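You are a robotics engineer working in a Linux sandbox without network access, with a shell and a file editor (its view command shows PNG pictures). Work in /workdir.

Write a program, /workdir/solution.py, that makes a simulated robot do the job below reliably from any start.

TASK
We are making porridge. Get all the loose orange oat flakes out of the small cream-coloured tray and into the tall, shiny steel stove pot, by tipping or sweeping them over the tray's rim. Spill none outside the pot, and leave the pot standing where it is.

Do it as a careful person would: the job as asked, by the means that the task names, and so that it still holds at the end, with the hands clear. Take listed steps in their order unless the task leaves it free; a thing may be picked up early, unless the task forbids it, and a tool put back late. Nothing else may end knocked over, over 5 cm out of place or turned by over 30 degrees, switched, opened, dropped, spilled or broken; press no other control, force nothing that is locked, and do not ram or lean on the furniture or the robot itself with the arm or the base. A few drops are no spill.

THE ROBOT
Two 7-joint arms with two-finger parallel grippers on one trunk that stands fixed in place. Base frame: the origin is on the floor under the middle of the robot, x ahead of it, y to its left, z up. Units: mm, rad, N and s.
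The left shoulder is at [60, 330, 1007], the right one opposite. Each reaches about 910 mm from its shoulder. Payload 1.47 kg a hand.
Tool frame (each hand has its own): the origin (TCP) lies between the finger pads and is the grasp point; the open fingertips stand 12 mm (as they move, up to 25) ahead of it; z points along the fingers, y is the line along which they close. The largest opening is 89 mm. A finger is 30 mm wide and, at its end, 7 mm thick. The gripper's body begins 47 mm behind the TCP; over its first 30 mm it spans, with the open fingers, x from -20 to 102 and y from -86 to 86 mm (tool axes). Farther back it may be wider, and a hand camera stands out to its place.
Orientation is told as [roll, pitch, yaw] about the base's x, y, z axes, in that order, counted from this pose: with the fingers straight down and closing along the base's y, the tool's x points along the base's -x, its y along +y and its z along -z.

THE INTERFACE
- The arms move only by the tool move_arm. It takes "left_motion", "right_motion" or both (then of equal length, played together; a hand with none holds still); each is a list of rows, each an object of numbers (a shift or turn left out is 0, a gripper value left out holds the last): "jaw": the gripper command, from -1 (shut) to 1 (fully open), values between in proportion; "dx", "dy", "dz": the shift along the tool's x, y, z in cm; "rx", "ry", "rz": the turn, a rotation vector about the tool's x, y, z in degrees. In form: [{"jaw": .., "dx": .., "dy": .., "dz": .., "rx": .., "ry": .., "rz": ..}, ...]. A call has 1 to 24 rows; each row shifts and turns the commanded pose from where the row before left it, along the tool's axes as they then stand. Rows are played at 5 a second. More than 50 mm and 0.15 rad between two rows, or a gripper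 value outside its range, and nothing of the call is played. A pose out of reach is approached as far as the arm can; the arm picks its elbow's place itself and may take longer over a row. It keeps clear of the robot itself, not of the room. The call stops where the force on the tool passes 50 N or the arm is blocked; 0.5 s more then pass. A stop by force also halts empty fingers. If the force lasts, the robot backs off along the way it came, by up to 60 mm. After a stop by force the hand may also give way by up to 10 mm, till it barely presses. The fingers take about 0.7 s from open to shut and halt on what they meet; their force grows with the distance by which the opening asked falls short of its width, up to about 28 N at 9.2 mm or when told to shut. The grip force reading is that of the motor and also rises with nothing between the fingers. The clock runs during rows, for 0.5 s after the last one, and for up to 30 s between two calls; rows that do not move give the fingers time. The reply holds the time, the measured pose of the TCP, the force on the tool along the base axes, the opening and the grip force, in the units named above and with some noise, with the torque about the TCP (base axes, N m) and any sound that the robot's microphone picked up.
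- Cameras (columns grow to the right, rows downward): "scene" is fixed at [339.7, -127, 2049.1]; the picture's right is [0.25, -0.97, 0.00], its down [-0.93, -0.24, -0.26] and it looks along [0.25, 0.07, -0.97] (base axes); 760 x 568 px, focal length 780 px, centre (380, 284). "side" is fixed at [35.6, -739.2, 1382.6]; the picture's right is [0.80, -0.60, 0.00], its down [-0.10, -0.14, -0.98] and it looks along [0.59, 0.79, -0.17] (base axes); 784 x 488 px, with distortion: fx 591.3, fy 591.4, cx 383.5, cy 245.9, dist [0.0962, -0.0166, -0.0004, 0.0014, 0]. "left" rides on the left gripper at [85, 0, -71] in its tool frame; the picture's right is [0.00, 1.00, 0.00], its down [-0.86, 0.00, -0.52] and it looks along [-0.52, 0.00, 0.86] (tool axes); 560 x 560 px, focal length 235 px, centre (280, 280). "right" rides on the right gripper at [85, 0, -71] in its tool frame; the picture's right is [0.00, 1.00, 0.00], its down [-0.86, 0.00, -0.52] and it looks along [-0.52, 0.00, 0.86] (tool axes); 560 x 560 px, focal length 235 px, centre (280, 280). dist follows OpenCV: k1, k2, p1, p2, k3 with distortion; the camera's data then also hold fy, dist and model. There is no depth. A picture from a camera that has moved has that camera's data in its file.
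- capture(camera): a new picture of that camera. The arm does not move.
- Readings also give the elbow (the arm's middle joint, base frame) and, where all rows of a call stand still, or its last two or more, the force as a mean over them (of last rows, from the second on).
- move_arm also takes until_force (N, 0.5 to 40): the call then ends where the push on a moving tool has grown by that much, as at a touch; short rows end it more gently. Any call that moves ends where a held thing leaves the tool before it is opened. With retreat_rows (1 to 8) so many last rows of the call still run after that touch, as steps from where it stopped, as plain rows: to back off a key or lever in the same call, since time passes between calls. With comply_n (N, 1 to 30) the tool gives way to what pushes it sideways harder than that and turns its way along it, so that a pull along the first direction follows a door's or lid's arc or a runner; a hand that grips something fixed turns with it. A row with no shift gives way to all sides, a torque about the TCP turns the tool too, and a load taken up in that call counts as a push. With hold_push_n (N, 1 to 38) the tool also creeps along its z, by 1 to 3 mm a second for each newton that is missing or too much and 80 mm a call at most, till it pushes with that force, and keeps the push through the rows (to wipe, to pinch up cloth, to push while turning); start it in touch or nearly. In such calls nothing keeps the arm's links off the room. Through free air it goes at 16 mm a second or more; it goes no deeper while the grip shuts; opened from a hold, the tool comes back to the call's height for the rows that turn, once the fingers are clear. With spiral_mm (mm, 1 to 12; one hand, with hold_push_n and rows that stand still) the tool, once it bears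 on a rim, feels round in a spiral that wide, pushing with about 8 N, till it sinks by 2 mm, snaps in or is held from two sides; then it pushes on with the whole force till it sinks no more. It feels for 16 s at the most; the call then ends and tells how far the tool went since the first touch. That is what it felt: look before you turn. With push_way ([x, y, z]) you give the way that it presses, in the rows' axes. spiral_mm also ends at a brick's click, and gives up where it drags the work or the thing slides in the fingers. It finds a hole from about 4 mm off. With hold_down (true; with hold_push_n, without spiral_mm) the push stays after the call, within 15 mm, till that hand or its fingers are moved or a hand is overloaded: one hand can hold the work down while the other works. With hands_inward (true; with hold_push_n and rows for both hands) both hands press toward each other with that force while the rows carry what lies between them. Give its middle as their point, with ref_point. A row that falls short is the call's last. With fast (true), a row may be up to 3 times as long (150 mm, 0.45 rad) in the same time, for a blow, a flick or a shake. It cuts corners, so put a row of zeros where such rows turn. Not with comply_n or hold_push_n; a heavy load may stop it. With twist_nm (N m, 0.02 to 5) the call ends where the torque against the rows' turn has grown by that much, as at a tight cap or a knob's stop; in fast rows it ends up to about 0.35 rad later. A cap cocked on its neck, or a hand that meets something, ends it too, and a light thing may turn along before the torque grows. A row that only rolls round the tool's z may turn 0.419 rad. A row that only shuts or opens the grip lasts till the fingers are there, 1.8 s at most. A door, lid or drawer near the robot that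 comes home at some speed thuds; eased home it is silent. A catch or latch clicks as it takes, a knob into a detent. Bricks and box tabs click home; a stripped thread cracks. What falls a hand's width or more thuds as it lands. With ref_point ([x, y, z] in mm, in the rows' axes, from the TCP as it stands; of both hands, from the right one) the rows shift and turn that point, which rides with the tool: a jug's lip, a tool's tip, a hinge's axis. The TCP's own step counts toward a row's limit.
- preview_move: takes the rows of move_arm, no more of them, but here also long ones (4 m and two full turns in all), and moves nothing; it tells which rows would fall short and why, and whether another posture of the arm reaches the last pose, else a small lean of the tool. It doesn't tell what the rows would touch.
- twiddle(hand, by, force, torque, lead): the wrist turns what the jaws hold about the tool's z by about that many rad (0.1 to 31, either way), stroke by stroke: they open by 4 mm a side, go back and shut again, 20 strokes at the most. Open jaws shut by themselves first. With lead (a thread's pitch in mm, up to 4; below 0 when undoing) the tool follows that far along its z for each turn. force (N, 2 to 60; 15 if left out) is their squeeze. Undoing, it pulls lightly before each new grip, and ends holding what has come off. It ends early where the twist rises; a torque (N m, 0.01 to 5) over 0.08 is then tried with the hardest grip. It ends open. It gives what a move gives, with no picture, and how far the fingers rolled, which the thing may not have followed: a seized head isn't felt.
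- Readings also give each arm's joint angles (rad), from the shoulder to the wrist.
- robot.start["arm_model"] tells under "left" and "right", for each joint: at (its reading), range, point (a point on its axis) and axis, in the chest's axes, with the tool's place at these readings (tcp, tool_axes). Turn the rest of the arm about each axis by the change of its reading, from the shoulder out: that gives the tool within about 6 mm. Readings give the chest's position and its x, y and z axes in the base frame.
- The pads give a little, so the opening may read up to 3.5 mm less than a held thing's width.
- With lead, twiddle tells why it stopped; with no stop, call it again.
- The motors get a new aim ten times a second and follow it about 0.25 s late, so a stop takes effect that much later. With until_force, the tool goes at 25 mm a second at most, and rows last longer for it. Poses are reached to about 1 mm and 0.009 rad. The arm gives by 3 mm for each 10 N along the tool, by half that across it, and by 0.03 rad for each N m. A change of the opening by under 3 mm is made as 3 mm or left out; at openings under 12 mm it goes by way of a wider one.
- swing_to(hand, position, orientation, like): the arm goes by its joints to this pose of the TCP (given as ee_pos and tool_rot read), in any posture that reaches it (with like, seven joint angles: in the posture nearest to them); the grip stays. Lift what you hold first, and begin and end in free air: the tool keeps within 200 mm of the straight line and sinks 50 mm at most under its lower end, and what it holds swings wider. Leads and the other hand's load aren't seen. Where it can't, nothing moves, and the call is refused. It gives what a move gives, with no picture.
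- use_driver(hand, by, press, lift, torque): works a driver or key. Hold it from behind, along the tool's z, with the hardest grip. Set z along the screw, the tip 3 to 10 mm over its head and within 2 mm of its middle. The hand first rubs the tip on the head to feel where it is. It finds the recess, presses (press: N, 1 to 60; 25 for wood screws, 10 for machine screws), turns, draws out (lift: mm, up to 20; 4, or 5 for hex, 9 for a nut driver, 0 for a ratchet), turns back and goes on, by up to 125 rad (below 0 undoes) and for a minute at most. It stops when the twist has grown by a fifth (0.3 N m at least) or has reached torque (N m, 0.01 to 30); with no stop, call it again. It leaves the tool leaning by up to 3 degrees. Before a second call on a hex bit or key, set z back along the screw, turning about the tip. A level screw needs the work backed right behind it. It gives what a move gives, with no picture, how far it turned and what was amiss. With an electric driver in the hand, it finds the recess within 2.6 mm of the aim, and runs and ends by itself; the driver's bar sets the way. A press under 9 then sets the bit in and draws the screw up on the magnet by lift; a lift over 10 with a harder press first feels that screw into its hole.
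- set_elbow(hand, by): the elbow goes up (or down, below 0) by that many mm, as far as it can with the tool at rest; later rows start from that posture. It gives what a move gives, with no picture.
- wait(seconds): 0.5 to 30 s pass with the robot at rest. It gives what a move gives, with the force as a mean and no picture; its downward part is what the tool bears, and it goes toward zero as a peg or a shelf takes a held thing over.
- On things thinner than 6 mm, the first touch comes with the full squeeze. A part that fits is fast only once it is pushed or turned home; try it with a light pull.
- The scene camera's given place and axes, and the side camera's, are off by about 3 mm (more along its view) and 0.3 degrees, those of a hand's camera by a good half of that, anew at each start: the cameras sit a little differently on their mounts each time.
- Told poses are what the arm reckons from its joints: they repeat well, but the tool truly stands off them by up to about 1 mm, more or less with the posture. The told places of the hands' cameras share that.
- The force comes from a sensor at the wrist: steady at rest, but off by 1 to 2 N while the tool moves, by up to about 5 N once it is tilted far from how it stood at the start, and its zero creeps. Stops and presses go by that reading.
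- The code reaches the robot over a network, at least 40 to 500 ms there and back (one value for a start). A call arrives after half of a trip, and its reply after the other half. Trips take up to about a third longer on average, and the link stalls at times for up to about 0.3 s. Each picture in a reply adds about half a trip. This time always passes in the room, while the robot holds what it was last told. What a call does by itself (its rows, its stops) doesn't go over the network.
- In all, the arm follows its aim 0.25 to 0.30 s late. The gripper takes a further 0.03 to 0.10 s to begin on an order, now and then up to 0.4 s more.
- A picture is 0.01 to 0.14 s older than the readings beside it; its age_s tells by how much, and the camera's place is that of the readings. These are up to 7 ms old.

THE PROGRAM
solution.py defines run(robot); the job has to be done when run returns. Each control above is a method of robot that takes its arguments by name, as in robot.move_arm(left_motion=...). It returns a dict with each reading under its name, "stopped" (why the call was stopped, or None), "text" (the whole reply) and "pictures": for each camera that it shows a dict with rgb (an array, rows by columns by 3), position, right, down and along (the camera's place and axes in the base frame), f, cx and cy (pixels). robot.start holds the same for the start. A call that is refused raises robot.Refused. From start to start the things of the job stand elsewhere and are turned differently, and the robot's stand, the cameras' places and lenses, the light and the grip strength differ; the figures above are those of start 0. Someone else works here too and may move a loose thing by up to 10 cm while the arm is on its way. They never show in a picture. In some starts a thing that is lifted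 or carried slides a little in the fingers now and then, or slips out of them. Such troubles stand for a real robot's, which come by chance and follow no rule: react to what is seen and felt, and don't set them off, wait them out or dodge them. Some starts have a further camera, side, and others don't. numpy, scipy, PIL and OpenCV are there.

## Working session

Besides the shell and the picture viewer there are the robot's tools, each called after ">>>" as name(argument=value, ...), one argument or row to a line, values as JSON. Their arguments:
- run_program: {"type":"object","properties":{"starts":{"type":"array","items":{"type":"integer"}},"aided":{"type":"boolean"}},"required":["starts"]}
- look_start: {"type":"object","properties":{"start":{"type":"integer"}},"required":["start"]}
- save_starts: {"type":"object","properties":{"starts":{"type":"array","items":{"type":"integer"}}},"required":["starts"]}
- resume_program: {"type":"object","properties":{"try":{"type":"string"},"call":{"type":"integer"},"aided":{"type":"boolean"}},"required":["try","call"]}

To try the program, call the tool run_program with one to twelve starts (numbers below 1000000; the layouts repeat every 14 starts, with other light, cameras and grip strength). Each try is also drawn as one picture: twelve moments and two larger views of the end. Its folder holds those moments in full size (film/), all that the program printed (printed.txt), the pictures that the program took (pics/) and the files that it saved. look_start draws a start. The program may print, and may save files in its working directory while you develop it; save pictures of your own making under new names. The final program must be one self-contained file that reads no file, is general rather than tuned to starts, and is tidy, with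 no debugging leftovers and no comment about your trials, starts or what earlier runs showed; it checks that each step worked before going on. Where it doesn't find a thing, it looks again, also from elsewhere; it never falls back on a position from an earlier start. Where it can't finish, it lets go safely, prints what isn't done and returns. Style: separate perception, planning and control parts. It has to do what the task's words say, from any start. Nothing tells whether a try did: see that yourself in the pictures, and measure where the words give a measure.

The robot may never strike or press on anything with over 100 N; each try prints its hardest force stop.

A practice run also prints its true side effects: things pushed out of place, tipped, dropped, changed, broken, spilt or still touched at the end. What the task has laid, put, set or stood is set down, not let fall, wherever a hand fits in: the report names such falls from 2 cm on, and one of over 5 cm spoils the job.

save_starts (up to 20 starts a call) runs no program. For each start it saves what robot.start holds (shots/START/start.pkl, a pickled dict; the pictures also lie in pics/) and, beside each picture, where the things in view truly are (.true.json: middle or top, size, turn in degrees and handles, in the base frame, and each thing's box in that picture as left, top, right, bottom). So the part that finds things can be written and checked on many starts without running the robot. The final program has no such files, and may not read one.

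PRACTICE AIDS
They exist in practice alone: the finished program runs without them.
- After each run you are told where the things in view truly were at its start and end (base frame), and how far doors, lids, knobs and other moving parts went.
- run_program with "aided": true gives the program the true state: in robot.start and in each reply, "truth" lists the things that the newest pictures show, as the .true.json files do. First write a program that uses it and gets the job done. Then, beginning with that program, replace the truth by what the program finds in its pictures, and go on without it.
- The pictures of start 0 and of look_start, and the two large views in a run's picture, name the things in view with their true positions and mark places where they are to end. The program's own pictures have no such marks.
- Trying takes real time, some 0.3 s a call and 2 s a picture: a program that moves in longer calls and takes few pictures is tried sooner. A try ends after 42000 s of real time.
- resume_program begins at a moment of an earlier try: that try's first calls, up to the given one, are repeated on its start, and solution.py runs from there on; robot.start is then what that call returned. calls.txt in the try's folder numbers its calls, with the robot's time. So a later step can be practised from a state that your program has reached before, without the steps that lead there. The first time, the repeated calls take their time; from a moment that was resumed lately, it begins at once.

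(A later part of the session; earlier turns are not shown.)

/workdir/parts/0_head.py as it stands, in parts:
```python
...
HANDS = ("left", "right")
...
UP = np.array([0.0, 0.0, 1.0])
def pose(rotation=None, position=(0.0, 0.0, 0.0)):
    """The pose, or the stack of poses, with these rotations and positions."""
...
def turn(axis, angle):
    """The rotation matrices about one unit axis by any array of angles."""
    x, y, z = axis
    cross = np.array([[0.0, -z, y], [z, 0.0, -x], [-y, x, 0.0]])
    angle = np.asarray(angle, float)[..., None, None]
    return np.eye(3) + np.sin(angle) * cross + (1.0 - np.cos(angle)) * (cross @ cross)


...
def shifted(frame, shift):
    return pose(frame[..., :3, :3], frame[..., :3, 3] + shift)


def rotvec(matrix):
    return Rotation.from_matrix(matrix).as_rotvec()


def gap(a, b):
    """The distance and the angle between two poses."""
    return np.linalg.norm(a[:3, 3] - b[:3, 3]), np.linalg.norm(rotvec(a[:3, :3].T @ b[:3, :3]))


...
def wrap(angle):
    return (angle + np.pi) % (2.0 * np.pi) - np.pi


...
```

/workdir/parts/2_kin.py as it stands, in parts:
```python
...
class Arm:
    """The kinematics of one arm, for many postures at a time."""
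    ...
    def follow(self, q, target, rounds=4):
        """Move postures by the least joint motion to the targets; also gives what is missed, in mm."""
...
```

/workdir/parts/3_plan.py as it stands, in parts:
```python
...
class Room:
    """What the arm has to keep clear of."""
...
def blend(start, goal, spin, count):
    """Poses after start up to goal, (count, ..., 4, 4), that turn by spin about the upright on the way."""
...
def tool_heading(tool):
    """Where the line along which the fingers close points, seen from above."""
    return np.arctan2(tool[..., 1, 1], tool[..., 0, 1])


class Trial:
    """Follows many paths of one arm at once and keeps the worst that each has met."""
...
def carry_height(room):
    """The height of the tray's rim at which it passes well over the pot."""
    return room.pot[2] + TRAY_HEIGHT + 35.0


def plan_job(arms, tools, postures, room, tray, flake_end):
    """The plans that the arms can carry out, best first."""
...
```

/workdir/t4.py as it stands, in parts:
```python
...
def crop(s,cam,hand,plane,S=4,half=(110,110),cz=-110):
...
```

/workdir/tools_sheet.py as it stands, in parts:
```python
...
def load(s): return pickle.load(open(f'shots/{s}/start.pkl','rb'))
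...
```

```bash
cd /workdir; cat > parts/4_ctl.py <<'E'
# ======================================================================================
# Control
# ======================================================================================

FINGERS_DOWN = np.diag([-1.0, 1.0, -1.0])
MAX_ROWS = 24
MAX_OPENING = 89.0

# The longest shift and turn of one row.
BRISK = (40.0, 0.12)
STEADY = (20.0, 0.07)
GENTLE = (5.0, 0.03)
TRICKLE = (3.0, 0.012)


def tool_of(readings, hand):
    rotation = Rotation.from_euler("xyz", readings[hand + "_tool_rot"]).as_matrix()
    return pose(rotation @ FINGERS_DOWN, readings[hand + "_ee_pos"])


def row_between(a, b):
    step = np.linalg.inv(a) @ b
    values = np.r_[step[:3, 3] / 10.0, np.degrees(rotvec(step[:3, :3]))]
    return dict(zip(("dx", "dy", "dz", "rx", "ry", "rz"), values.tolist()))


def pace(path, speed):
    """Cut a path into calls: lists of poses, one a row, that start and end softly."""
    effort = np.array([max(np.divide(gap(a, b), speed)) for a, b in zip(path, path[1:])])
    marks = np.r_[0.0, np.cumsum(effort + 1e-9)]
    count = int(np.ceil(marks[-1] / (MAX_ROWS - 3)))
    rows = min(MAX_ROWS, int(np.ceil(marks[-1] / count)) + 2)
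    ramp = np.minimum(1.0, np.minimum(np.arange(rows), np.arange(rows)[::-1]) / 3.0 + 1.0 / 3.0)
    calls = []
    for call in range(count):
        poses = []
        for mark in (call + np.cumsum(ramp) / ramp.sum()) * marks[-1] / count:
            k = min(np.searchsorted(marks, mark), len(effort))
            share = (mark - marks[k - 1]) / (marks[k] - marks[k - 1])
            a, b = path[k - 1], path[k]
            part = Rotation.from_rotvec(share * rotvec(a[:3, :3].T @ b[:3, :3])).as_matrix()
            poses.append(pose(a[:3, :3] @ part, a[:3, 3] + share * (b[:3, 3] - a[:3, 3])))
        calls.append(poses)
    return calls


class Body:
    """The robot's controls in terms of poses, and its newest readings."""

    def __init__(self, robot):
        self.robot = robot
        self.readings = robot.start

    def tool(self, hand):
        return tool_of(self.readings, hand)

    def posture(self, hand):
        return np.array(self.readings[hand + "_joint angles"])

    def opening(self, hand):
        return self.readings[hand + "_gripper_width"]

    def play(self, hand, rows, **options):
        self.readings = self.robot.move_arm(**{hand + "_motion": rows}, **options)
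        return self.readings["stopped"]

    def move(self, hand, path, speed, **options):
        """Lead the tool through these poses; gives why it stopped, or None."""
        for poses in pace([self.tool(hand), *path], speed):
            rows = [row_between(a, b) for a, b in zip([self.tool(hand)] + poses, poses)]
            stopped = self.play(hand, rows, **options)
            if stopped:
                return stopped
        return None

    def set_jaws(self, hand, opening):
        self.play(hand, [{"jaw": 2.0 * opening / MAX_OPENING - 1.0}, {}, {}])


E
cat > exp1.py <<'E'
import pickle,time
OFF={(669,135):(530,-39),(634,158):(530,-39),(700,103):(625,-85),(645,152):(530,-90),(643,226):(578,10),(752,-3):(630,-90),(678,111):(533,-77),(699,110):(580,-32),(644,166):(530,17),(637,100):(537,-92),(687,100):(578,-78),(733,130):(578,-34),(634,149):(535,-87),(629,149):(578,5)}
def run(robot):
    b=Body(robot);d=robot.start;LOG=[]
    print(d['truth'])
    tr=d['truth'];tr=tr['things'] if isinstance(tr,dict) else tr
    T={t['name']:t for t in tr}
    t=T['steel stove pot'];a=np.radians(t['yaw'])
    pot=np.r_[np.array(t['centre'][:2])-25.5*np.array([np.cos(a),np.sin(a)]),1094]
    t=T['nut tray'];tray=pose(turn(UP,np.radians(t['yaw'])),t['centre'][:2]+[939])
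    key=min(OFF,key=lambda k:np.hypot(k[0]-tray[0,3],k[1]-tray[1,3]))
    room=Room(np.r_[OFF[key],904.],pot)
    arms={h:Arm(d,h) for h in HANDS}
    p=plan_job(arms,{h:b.tool(h) for h in HANDS},{h:b.posture(h) for h in HANDS},room,tray,-1)[0]
    h=p.hand;o='left' if h=='right' else 'right';print(p)
    def snap(tag,cams=()):
        r=b.readings
        print('==',tag,r['t'],r['stopped'],r[h+'_ee_pos'],r[h+'_joint angles'],r[h+'_contact_force'],r[h+'_ft_torque'],r[h+'_gripper_width'],r[h+'_finger_force'],list(r.get('pictures',{})))
        for c in cams:
            x=robot.capture(camera=c);LOG.append((tag,c,x['pictures'][c],{k:v for k,v in x.items() if k!='pictures'}))
            if c==h: print('    ',[(t['name'],t['centre'],t['yaw'],t['tilt']) for t in x['truth']])
    held=tray@p.grasp.tool;raised=shifted(held,UP*(carry_height(room)-939))
    # watcher
    sgn=1 if o=='left' else -1
    cam=pot+np.array([-60,sgn*420,230.]);al=pot+[0,0,20]-cam;al/=np.linalg.norm(al)
    rt=np.cross(al,UP);rt/=np.linalg.norm(rt);dn=np.cross(al,rt)
    Ct=np.array([[0,1,0],[-0.8561,0,-0.5167],[-0.5167,0,0.8561]]).T
    W=pose(np.c_[rt,dn,al],cam)@np.linalg.inv(pose(Rotation.from_matrix(Ct).as_matrix(),[85,0,-71]))
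    sp=wrap(tool_heading(W)-tool_heading(b.tool(o)))
    print(b.move(o,blend(b.tool(o),W,sp,10),BRISK),b.posture(o),gap(b.tool(o),W));print(b.readings['text'])
    q=b.posture(h)[None];path=blend(b.tool(h),raised,p.roll,12)
    print('predicted',Trial(arms[h],room,q).follow(path).q.round(2))
    print(b.move(h,path,BRISK));b.set_jaws(h,32);snap('raised',[h,o])
    b.move(h,[shifted(held,UP*45)],STEADY);snap('hover',[h])
    b.move(h,[held],GENTLE,until_force=6);snap('down',[h]);print(gap(b.tool(h),held))
    b.set_jaws(h,0);snap('shut',[h])
    b.move(h,[shifted(held,UP*15)],GENTLE);snap('lift',[h])
    b.move(h,[raised],STEADY);snap('up',[h])
    g=p.grasp.tool
    first=p.pour.poses(pot,[0.])[0]@g;over=pose(first[:3,:3],np.r_[first[:2,3],raised[2,3]])
    path=blend(raised,over,p.spin,6)
    b.move(h,path[:3],STEADY);snap('half',[h])
    b.move(h,path[3:],STEADY);snap('over',[h,o])
    last=0
    for deg in [25,45,60,70,80,90,100,110,120,130,142]:
        tl=np.radians(np.linspace(last,deg,6));last=deg
        P=p.pour.poses(pot,tl)@g
        print(b.move(h,P[1:] if deg>25 else P,GENTLE if deg<50 else TRICKLE),gap(b.tool(h),P[-1]));snap(f'tilt{deg}',[h,o])
    P=p.pour.poses(pot,np.radians(np.linspace(142,0,20)))@g
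    b.move(h,shifted(P,UP*10),STEADY)
    b.move(h,blend(b.tool(h),raised,-p.spin,6),BRISK);snap('back',[h])
    b.move(h,[shifted(held,UP*10)],STEADY)
    print(b.move(h,[shifted(held,-UP*4)],GENTLE,until_force=3));snap('set');print(b.tool(h)[:3,3]-held[:3,3])
    b.set_jaws(h,32);b.move(h,[raised],STEADY);snap('end',[h,'scene'])
    pickle.dump(LOG,open('log.pkl','wb'))
E
cat parts/0_head.py parts/2_kin.py parts/3_plan.py parts/4_ctl.py exp1.py > solution.py
```

```text
(no output)
```

>>> run_program(
  starts=[1],
  aided=true,
)

```text
start 1: the program crashed; ended at 6 s after 1 calls; force stops 0; side effects: none; picture: runs/002_start1/film.png
truly, at the start (base frame, mm): nut tray middle [634.0, 158.0, 921.0], turned 177.0 degrees; steel stove pot middle [651.0, -119.0, 999.0], turned 164.0 degrees
truly, at the end (base frame, mm): nut tray middle [634.0, 158.0, 921.0], turned 177.0 degrees; steel stove pot middle [651.0, -119.0, 999.0], turned 164.0 degrees; sealed jar of instant coffee middle [825.0, 200.0, 949.0], turned 80.0 degrees; pale blue water pitcher middle [944.0, 190.0, 1001.0], turned 180.0 degrees
[{'name': 'nut tray', 'centre': [634.0, 158.0, 921.0], 'size': [140.0, 100.0, 35.0], 'yaw': 177.0, 'tilt': 0, 'foot_top_z': [904.0, 939.0]}, {'name': 'steel stove pot', 'centre': [651.0, -119.0, 999.0], 'size': [197.0, 146.0, 190.0], 'yaw': 164.0, 'tilt': 0, 'foot_top_z': [904.0, 1094.0]}]
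Plan(hand='right', grasp=Grasp(normal=array([0., 1., 0.]), ahead=array([-1.,  0.,  0.]), lean=np.float64(0.8726646259971648)), pour=Pour(corner=array([-1., -1.]), downhill=np.float64(-2.443460952792061), heading=np.float64(1.7453292519943295), swing=np.float64(0.0)), roll=np.float64(-3.1939525311496233), spin=np.float64(1.0995574287564276), cost=np.float64(1.0411888429361509))
None [ 0.239  0.304 -0.609  1.621  1.754  1.841 -1.852] (np.float64(0.31812431895286086), np.float64(0.005065799690692691))
t: 5.8
left_ee_pos: [626.7, 217.1, 1245.4]
left_tool_rot: [3.084, 1.489, -1.487]
left_contact_force: [-0.4, 0.4, -1.4]
left_ft_torque: [-0.2, -0.03, 0.07]
left_gripper_width: 88.8
left_finger_force: 0.0
left_joint angles: [0.239, 0.304, -0.609, 1.621, 1.754, 1.841, -1.852]
left_elbow: [192.0, 329.1, 1274.1]
right_ee_pos: [297.1, -120.6, 1344.9]
right_tool_rot: [0.0, 0.0, 0.0]
right_contact_force: [0.2, -0.2, 0.0]
right_ft_torque: [0.02, 0.04, 0.0]
right_gripper_width: 88.8
right_finger_force: 0.0
right_joint angles: [0.724, -0.035, 0.0, 0.857, 0.0, 2.32, -2.419]
right_elbow: [92.0, -302.0, 1302.1]
left joints allow a turn about the tool's z of: [1.222, -4.887]
chest position: [-0.1, 0.1, 1006.9]
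chest axes: [[1.0, 0.0, 0.0], [0.0, 1.0, 0.0], [0.0, 0.0, 1.0]]
Traceback (most recent call last):
  File "solution.py", line 492, in run
    print('predicted',Trial(arms[h],room,q).follow(path).q.round(2))
                      ~~~~~~~~~~~~~~~~~~~~~~~~~~~~^^^^^^
  File "solution.py", line 301, in follow
    self.clearance = np.minimum(self.clearance, self.room.clearance(target, joints))
                                                ~~~~~~~~~~~~~~~~~~~^^^^^^^^^^^^^^^^
  File "solution.py", line 201, in clearance
    centres = np.concatenate([carry(tool, HAND_BALLS[:, :3]), forearm], 1)
ValueError: all the input arrays must have same number of dimensions, but the array at index 0 has 2 dimension(s) and the array at index 1 has 3 dimension(s)
```

```bash
cd /workdir; sed -i 's/Trial(arms\[h\],room,q).follow(path)/Trial(arms[h],room,q).follow(path[:,None])/' exp1.py; cat parts/0_head.py parts/2_kin.py parts/3_plan.py parts/4_ctl.py exp1.py > solution.py
```

```text
(no output)
```

>>> run_program(
  starts=[1],
  aided=true,
)

```text
start 1: the program crashed; ended at 16 s after 5 calls; force stops 0; side effects: none; picture: runs/003_start1/film.png
truly, at the start (base frame, mm): nut tray middle [634.0, 158.0, 921.0], turned 177.0 degrees; steel stove pot middle [651.0, -119.0, 999.0], turned 164.0 degrees
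truly, at the end (base frame, mm): nut tray middle [634.0, 158.0, 921.0], turned 177.0 degrees; steel stove pot middle [651.0, -119.0, 999.0], turned 164.0 degrees; sealed jar of instant coffee middle [825.0, 200.0, 949.0], turned 80.0 degrees; hob front left dial middle [498.0, 80.0, 792.0], turned to 0.0 degrees (shut -165.0, open 0.0); pale blue water pitcher middle [944.0, 190.0, 1001.0], turned 180.0 degrees; hob back left dial middle [498.0, 0.0, 792.0], turned to 0.0 degrees (shut -165.0, open 0.0); hob back right dial middle [498.0, -80.0, 792.0], turned to 0.0 degrees (shut -165.0, open 0.0)
truly, parts that move: hob front left dial turns from -165 (shut) to 0 (open) degrees: 0 at the start, 0 to 0 on the way, 0 at the end; hob back left dial turns from -165 (shut) to 0 (open) degrees: 0 at the start, 0 to 0 on the way, 0 at the end; hob back right dial turns from -165 (shut) to 0 (open) degrees: 0 at the start, 0 to 0 on the way, 0 at the end
[{'name': 'nut tray', 'centre': [634.0, 158.0, 921.0], 'size': [140.0, 100.0, 35.0], 'yaw': 177.0, 'tilt': 0, 'foot_top_z': [904.0, 939.0]}, {'name': 'steel stove pot', 'centre': [651.0, -119.0, 999.0], 'size': [197.0, 146.0, 190.0], 'yaw': 164.0, 'tilt': 0, 'foot_top_z': [904.0, 1094.0]}]
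Plan(hand='right', grasp=Grasp(normal=array([0., 1., 0.]), ahead=array([-1.,  0.,  0.]), lean=np.float64(0.8726646259971648)), pour=Pour(corner=array([-1., -1.]), downhill=np.float64(-2.443460952792061), heading=np.float64(1.7453292519943295), swing=np.float64(0.0)), roll=np.float64(-3.1939525311496233), spin=np.float64(1.0995574287564276), cost=np.float64(1.0411888429361509))
None [ 0.241  0.302 -0.609  1.623  1.752  1.841 -1.855] (np.float64(0.5471811404825261), np.float64(0.004094793270225184))
t: 5.9
left_ee_pos: [626.1, 217.2, 1245.0]
left_tool_rot: [3.119, 1.491, -1.452]
left_contact_force: [-0.7, 0.5, -1.4]
left_ft_torque: [-0.21, -0.01, 0.12]
left_gripper_width: 88.8
left_finger_force: 0.0
left_joint angles: [0.241, 0.302, -0.609, 1.623, 1.752, 1.841, -1.855]
left_elbow: [192.0, 329.1, 1274.1]
right_ee_pos: [297.1, -120.6, 1344.9]
right_tool_rot: [0.0, 0.0, 0.0]
right_contact_force: [-0.1, 0.1, -0.3]
right_ft_torque: [-0.01, -0.01, 0.0]
right_gripper_width: 88.8
right_finger_force: 0.0
right_joint angles: [0.724, -0.035, 0.0, 0.857, 0.0, 2.32, -2.419]
right_elbow: [92.0, -302.0, 1302.1]
left joints allow a turn about the tool's z of: [1.222, -4.887]
chest position: [-0.1, 0.1, 1006.9]
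chest axes: [[1.0, 0.0, 0.0], [0.0, 1.0, 0.0], [0.0, 0.0, 1.0]]
predicted [[ 0.85  0.38  0.01  1.28 -0.8   1.02  1.18]]
None
== raised 15.6 None [602.1, 111.8, 1171.0] [0.833, 0.382, 0.035, 1.276, -0.808, 1.025, 1.19] [-1.0, -0.4, 0.0] [0.06, -0.06, 0.05] 32.0 0.1 []
Traceback (most recent call last):
  File "solution.py", line 493, in run
    print(b.move(h,path,BRISK));b.set_jaws(h,32);snap('raised',[h,o])
                                                 ~~~~^^^^^^^^^^^^^^^^
  File "solution.py", line 481, in snap
    if c==h: print('    ',[(t['name'],t['centre'],t['yaw'],t['tilt']) for t in x['truth']])
                                                  ~^^^^^^^
KeyError: 'yaw'
```

```bash
cd /workdir; sed -i "s/\[(t\['name'\],t\['centre'\],t\['yaw'\],t\['tilt'\]) for t in x\['truth'\]\]/[(t['name'],t.get('centre'),t.get('yaw'),t.get('tilt')) for t in x['truth'] if 'dial' not in t['name']]/" exp1.py; cat parts/0_head.py parts/2_kin.py parts/3_plan.py parts/4_ctl.py exp1.py > solution.py
```

```text
(no output)
```

>>> run_program(
  starts=[1],
  aided=true,
)

```text
start 1: the program ran to its end; ended at 118 s after 65 calls; force stops 0; side effects: none; picture: runs/004_start1/film.png
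truly, at the start (base frame, mm): nut tray middle [634.0, 158.0, 921.0], turned 177.0 degrees; steel stove pot middle [651.0, -119.0, 999.0], turned 164.0 degrees
truly, at the end (base frame, mm): nut tray middle [634.0, 158.0, 921.0], turned 177.0 degrees; steel stove pot middle [651.0, -119.0, 999.0], turned 164.0 degrees; sealed jar of instant coffee middle [825.0, 200.0, 949.0], turned 80.0 degrees; pale blue water pitcher middle [944.0, 190.0, 1001.0], turned 180.0 degrees
truly, parts that move: hob front left dial turns from -165 (shut) to 0 (open) degrees: 0 at the start, 0 to 0 on the way, 0 at the end; hob back left dial turns from -165 (shut) to 0 (open) degrees: 0 at the start, 0 to 0 on the way, 0 at the end; hob back right dial turns from -165 (shut) to 0 (open) degrees: 0 at the start, 0 to 0 on the way, 0 at the end; cooker hood pull-out screen slides from 0 (shut) to 160 (open) mm: 0 at the start, 0 to 0 on the way, 0 at the end; capsule coffee machine capsule lid turns from 0 (shut) to 75 (open) degrees: -0 at the start, -0 to -0 on the way, -0 at the end; capsule coffee machine espresso key slides from 0 (shut) to 2 (open) mm: -0 at the start, -0 to -0 on the way, -0 at the end
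ne's water tank", [905.0, -387.0, 1070.0], -90.0, 0)]
None (np.float64(0.6532578145835253), np.float64(0.0024320899680312902))
== tilt130 87.5 None [671.2, -41.2, 1174.2] [1.061, 0.768, -0.457, 1.042, -1.222, 1.539, -0.88] [-0.3, -0.1, -2.0] [0.08, -0.03, 0.02] 3.2 23.9 []
     [('nut tray', [663.0, -97.0, 1149.0], 153.0, 130), ('steel stove pot', [651.0, -119.0, 999.0], 164.0, 0), ('sealed jar of instant coffee', [825.0, 200.0, 949.0], 80.0, 0), ('pale blue water pitcher', [944.0, 190.0, 1001.0], 180.0, 0), ('cooker hood pull-out screen', [893.0, -55.0, 1538.0], None, None), ("coffee machine's water tank", [905.0, -387.0, 1070.0], -90.0, 0)]
None (np.float64(1.044664513552483), np.float64(0.00461695808330577))
== tilt142 92.9 None [669.1, -25.3, 1158.3] [1.11, 0.848, -0.504, 1.086, -1.339, 1.564, -0.88] [-0.7, -0.5, -1.6] [0.14, 0.03, 0.09] 3.2 24.3 []
     [('nut tray', [661.0, -85.0, 1145.0], 147.0, 142), ('steel stove pot', [651.0, -119.0, 999.0], 164.0, 0), ('sealed jar of instant coffee', [825.0, 200.0, 949.0], 80.0, 0), ('pale blue water pitcher', [944.0, 190.0, 1001.0], 180.0, 0), ('cooker hood pull-out screen', [893.0, -55.0, 1538.0], None, None), ("coffee machine's water tank", [905.0, -387.0, 1070.0], -90.0, 0)]
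== back 106.3 None [600.9, 111.1, 1171.9] [0.829, 0.372, 0.038, 1.288, -0.806, 1.018, 1.187] [-1.0, -0.2, -2.1] [-0.03, -0.09, 0.03] 3.2 24.1 []
     [('nut tray', [633.0, 158.0, 1147.0], 177.0, 0), ('steel stove pot', [651.0, -119.0, 999.0], 164.0, 0), ('sealed jar of instant coffee', [825.0, 200.0, 949.0], 80.0, 0), ('pale blue water pitcher', [944.0, 190.0, 1001.0], 180.0, 0)]
stopped in row 5 (right hand): the force on the tool changed by as much as was asked; the commanded pose now lies on the row's line, as far along as the tool got
== set 111.9 stopped in row 5 (right hand): the force on the tool changed by as much as was asked; the commanded pose now lies on the row's line, as far along as the tool got [601.8, 111.1, 946.4] [0.862, 0.508, -0.063, 1.655, -1.126, 0.668, 1.686] [-0.3, -0.2, -0.5] [0.04, -0.05, 0.01] 2.8 24.0 []
[ 0.28409593 -0.28620364  1.07359867]
== end 117.1 None [600.9, 111.5, 1169.9] [0.831, 0.38, 0.04, 1.278, -0.81, 1.03, 1.19] [-0.6, -0.6, -0.7] [0.08, -0.1, 0.07] 32.0 0.0 []
     [('nut tray', [634.0, 158.0, 921.0], 177.0, 0), ('steel stove pot', [651.0, -119.0, 999.0], 164.0, 0), ('sealed jar of instant coffee', [825.0, 200.0, 949.0], 80.0, 0), ('pale blue water pitcher', [944.0, 190.0, 1001.0], 180.0, 0)]
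```

```bash
cd /workdir; ls runs/004_start1 runs/004_start1/pics | head -40; grep -A1 '^==' runs/004_start1/printed.txt | cut -c1-190 | sed 's/, (.steel.*//' | grep -v '^--'
```

```text
runs/004_start1:
calls.txt
film
film.png
log.pkl
pics
printed.txt
solution.py

runs/004_start1/pics:
000_left.json
000_left.png
000_right.json
000_right.png
000_scene.json
000_scene.png
000_side.json
000_side.png
007_right.json
007_right.png
008_left.json
008_left.png
011_right.json
011_right.png
013_right.json
013_right.png
016_right.json
016_right.png
018_right.json
018_right.png
021_right.json
021_right.png
023_right.json
023_right.png
026_right.json
026_right.png
027_left.json
027_left.png
030_right.json
030_right.png
== raised 15.4 None [601.6, 110.5, 1169.7] [0.833, 0.377, 0.035, 1.285, -0.81, 1.023, 1.187] [-1.0, -0.5, -0.6] [0.04, -0.12, 0.06] 32.0 0.0 []
     [('nut tray', [634.0, 158.0, 921.0], 177.0, 0)
== hover 18.9 None [601.5, 111.8, 990.2] [0.853, 0.454, -0.04, 1.621, -1.049, 0.728, 1.578] [-0.8, -0.3, -0.3] [0.05, -0.07, 0.03] 32.0 0.0 []
     [('nut tray', [634.0, 158.0, 921.0], 177.0, 0)
== down 22.1 None [602.2, 111.8, 946.0] [0.864, 0.51, -0.065, 1.651, -1.119, 0.667, 1.686] [-0.7, -0.5, -0.5] [0.07, -0.09, 0.06] 32.0 0.1 []
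     [('nut tray', [634.0, 158.0, 921.0], 177.0, 0)
== shut 24.2 None [601.9, 111.8, 946.0] [0.864, 0.51, -0.065, 1.651, -1.119, 0.668, 1.682] [-0.4, -0.5, -0.2] [0.04, -0.18, 0.02] 3.2 24.6 []
     [('nut tray', [634.0, 159.0, 922.0], 177.0, 0)
== lift 26.2 None [602.0, 111.4, 960.6] [0.857, 0.49, -0.054, 1.642, -1.089, 0.688, 1.644] [-0.8, -0.4, -1.9] [-0.02, -0.02, 0.05] 3.2 24.5 []
     [('nut tray', [634.0, 159.0, 936.0], 177.0, 0)
== up 29.8 None [600.4, 112.4, 1169.6] [0.833, 0.377, 0.037, 1.285, -0.81, 1.023, 1.192] [-0.5, -0.4, -1.3] [-0.02, 0.05, 0.04] 3.2 24.2 []
     [('nut tray', [633.0, 159.0, 1145.0], 177.0, 0)
== half 33.3 None [654.7, -69.8, 1171.3] [0.375, 0.031, 0.03, 1.833, 0.157, 0.414, -0.204] [-1.0, -0.4, -1.7] [-0.04, -0.06, 0.01] 3.2 24.2 []
     [('nut tray', [658.0, -13.0, 1147.0], -152.0, 1)
== over 36.8 None [709.6, -250.9, 1170.6] [-0.033, 0.323, -0.11, 1.328, 0.892, 1.234, -1.384] [-0.6, -0.9, -1.7] [0.0, -0.06, -0.02] 3.2 24.8 []
     [('nut tray', [682.0, -200.0, 1146.0], -120.0, 0)
== tilt25 42.7 None [705.0, -234.6, 1185.1] [0.154, 0.264, -0.14, 1.299, 0.421, 1.117, -1.239] [-0.7, -0.6, -1.6] [0.01, -0.09, 0.01] 3.2 24.7 []
     [('nut tray', [681.0, -199.0, 1140.0], -123.0, 25)
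== tilt45 46.9 None [700.2, -207.3, 1208.7] [0.333, 0.288, -0.166, 1.178, 0.0, 1.168, -1.073] [-0.3, -0.1, -1.8] [0.01, -0.08, 0.0] 2.8 23.7 []
     [('nut tray', [679.0, -190.0, 1153.0], -130.0, 45)
== tilt60 54.1 None [695.5, -178.4, 1219.9] [0.527, 0.34, -0.253, 1.094, -0.26, 1.239, -0.997] [-0.7, -0.3, -2.0] [0.04, -0.12, 0.01] 2.8 24.3 []
     [('nut tray', [676.0, -176.0, 1161.0], -139.0, 60)
== tilt70 58.9 None [692.2, -159.0, 1221.7] [0.628, 0.375, -0.272, 1.072, -0.45, 1.278, -0.948] [-0.3, -0.2, -1.9] [0.06, -0.06, 0.0] 2.8 23.9 []
     [('nut tray', [675.0, -167.0, 1163.0], -148.0, 70)
== tilt80 63.7 None [687.3, -136.2, 1219.9] [0.726, 0.422, -0.293, 1.052, -0.616, 1.326, -0.908] [-0.7, -0.3, -1.9] [0.07, -0.11, 0.03] 2.8 23.8 []
     [('nut tray', [672.0, -154.0, 1162.0], -158.0, 80)
== tilt90 68.4 None [683.9, -113.9, 1211.9] [0.815, 0.485, -0.319, 1.038, -0.764, 1.377, -0.883] [-0.3, -0.5, -1.7] [0.1, -0.05, 0.04] 2.8 24.1 []
     [('nut tray', [671.0, -141.0, 1158.0], -170.0, 90)
== tilt100 73.3 None [680.8, -93.8, 1202.2] [0.887, 0.562, -0.349, 1.016, -0.888, 1.433, -0.874] [-0.1, -0.6, -2.2] [0.07, -0.07, 0.02] 2.8 23.9 []
     [('nut tray', [669.0, -130.0, 1153.0], 179.0, 100)
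== tilt110 78.0 None [677.0, -75.1, 1193.4] [0.96, 0.625, -0.384, 1.03, -1.018, 1.47, -0.862] [-0.5, -0.2, -1.6] [0.11, -0.03, 0.05] 2.8 24.0 []
     [('nut tray', [666.0, -119.0, 1151.0], 168.0, 110)
== tilt120 82.8 None [673.7, -57.6, 1185.9] [1.014, 0.696, -0.421, 1.03, -1.124, 1.508, -0.871] [-0.5, -0.6, -1.9] [0.11, -0.04, 0.08] 3.2 24.2 []
     [('nut tray', [664.0, -108.0, 1152.0], 159.0, 120)
== tilt130 87.5 None [671.2, -41.2, 1174.2] [1.061, 0.768, -0.457, 1.042, -1.222, 1.539, -0.88] [-0.3, -0.1, -2.0] [0.08, -0.03, 0.02] 3.2 23.9 []
     [('nut tray', [663.0, -97.0, 1149.0], 153.0, 130)
== tilt142 92.9 None [669.1, -25.3, 1158.3] [1.11, 0.848, -0.504, 1.086, -1.339, 1.564, -0.88] [-0.7, -0.5, -1.6] [0.14, 0.03, 0.09] 3.2 24.3 []
     [('nut tray', [661.0, -85.0, 1145.0], 147.0, 142)
== back 106.3 None [600.9, 111.1, 1171.9] [0.829, 0.372, 0.038, 1.288, -0.806, 1.018, 1.187] [-1.0, -0.2, -2.1] [-0.03, -0.09, 0.03] 3.2 24.1 []
     [('nut tray', [633.0, 158.0, 1147.0], 177.0, 0)
== set 111.9 stopped in row 5 (right hand): the force on the tool changed by as much as was asked; the commanded pose now lies on the row's line, as far along as the tool got [601.8, 111.1, 
[ 0.28409593 -0.28620364  1.07359867]
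== end 117.1 None [600.9, 111.5, 1169.9] [0.831, 0.38, 0.04, 1.278, -0.81, 1.03, 1.19] [-0.6, -0.6, -0.7] [0.08, -0.1, 0.07] 32.0 0.0 []
     [('nut tray', [634.0, 158.0, 921.0], 177.0, 0)
```

View /workdir/runs/004_start1/film.png

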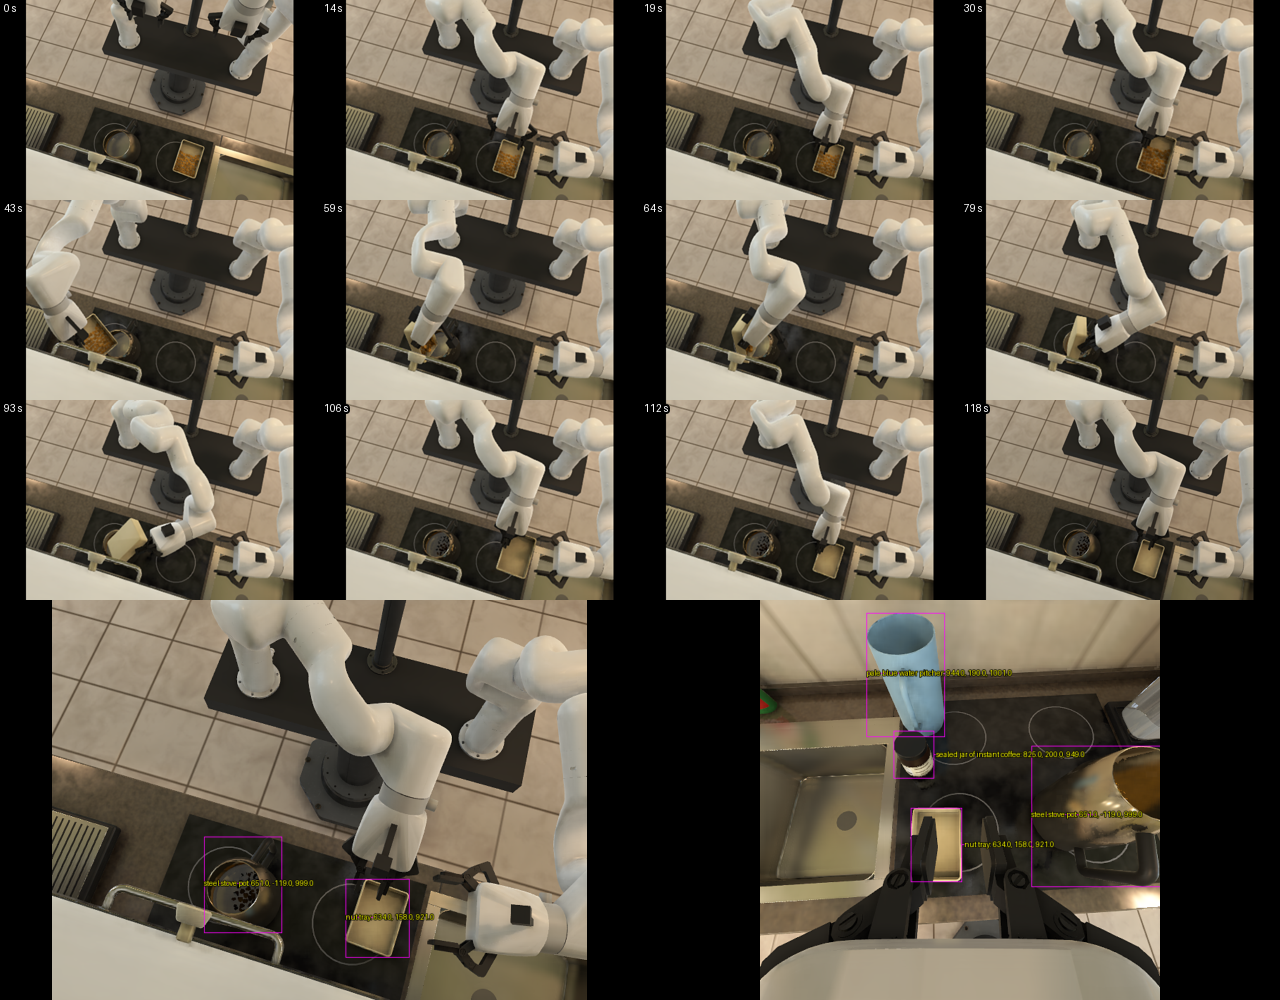

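```bash
cd /workdir; cat > t8.py <<'E'
import pickle,sys,cv2,numpy as np
L=pickle.load(open('runs/004_start1/log.pkl','rb'))
def sheet(items,name,cols=4,sz=None,crop=None):
    ims=[]
    for tag,c,p,r in items:
        im=p['rgb'][:,:,::-1].copy()
        if crop: im=cv2.resize(im[crop[0]:crop[1],crop[2]:crop[3]],(460,460),interpolation=cv2.INTER_CUBIC)
        else: im=cv2.resize(im,(460,460),interpolation=cv2.INTER_AREA)
        cv2.putText(im,tag,(5,20),0,.7,(0,255,0),2);ims.append(im)
    while len(ims)%cols: ims.append(ims[0]*0)
    cv2.imwrite(name,np.vstack([np.hstack(ims[i:i+cols]) for i in range(0,len(ims),cols)]))
R=[x for x in L if x[1]=='right']
sheet(R[:4]+R[6:18],'v.png')
sheet([x for x in L if x[1]=='left'][1:],'v2.png',crop=(200,340,210,350))
E
python3 t8.py
```

```text
(no output)
```

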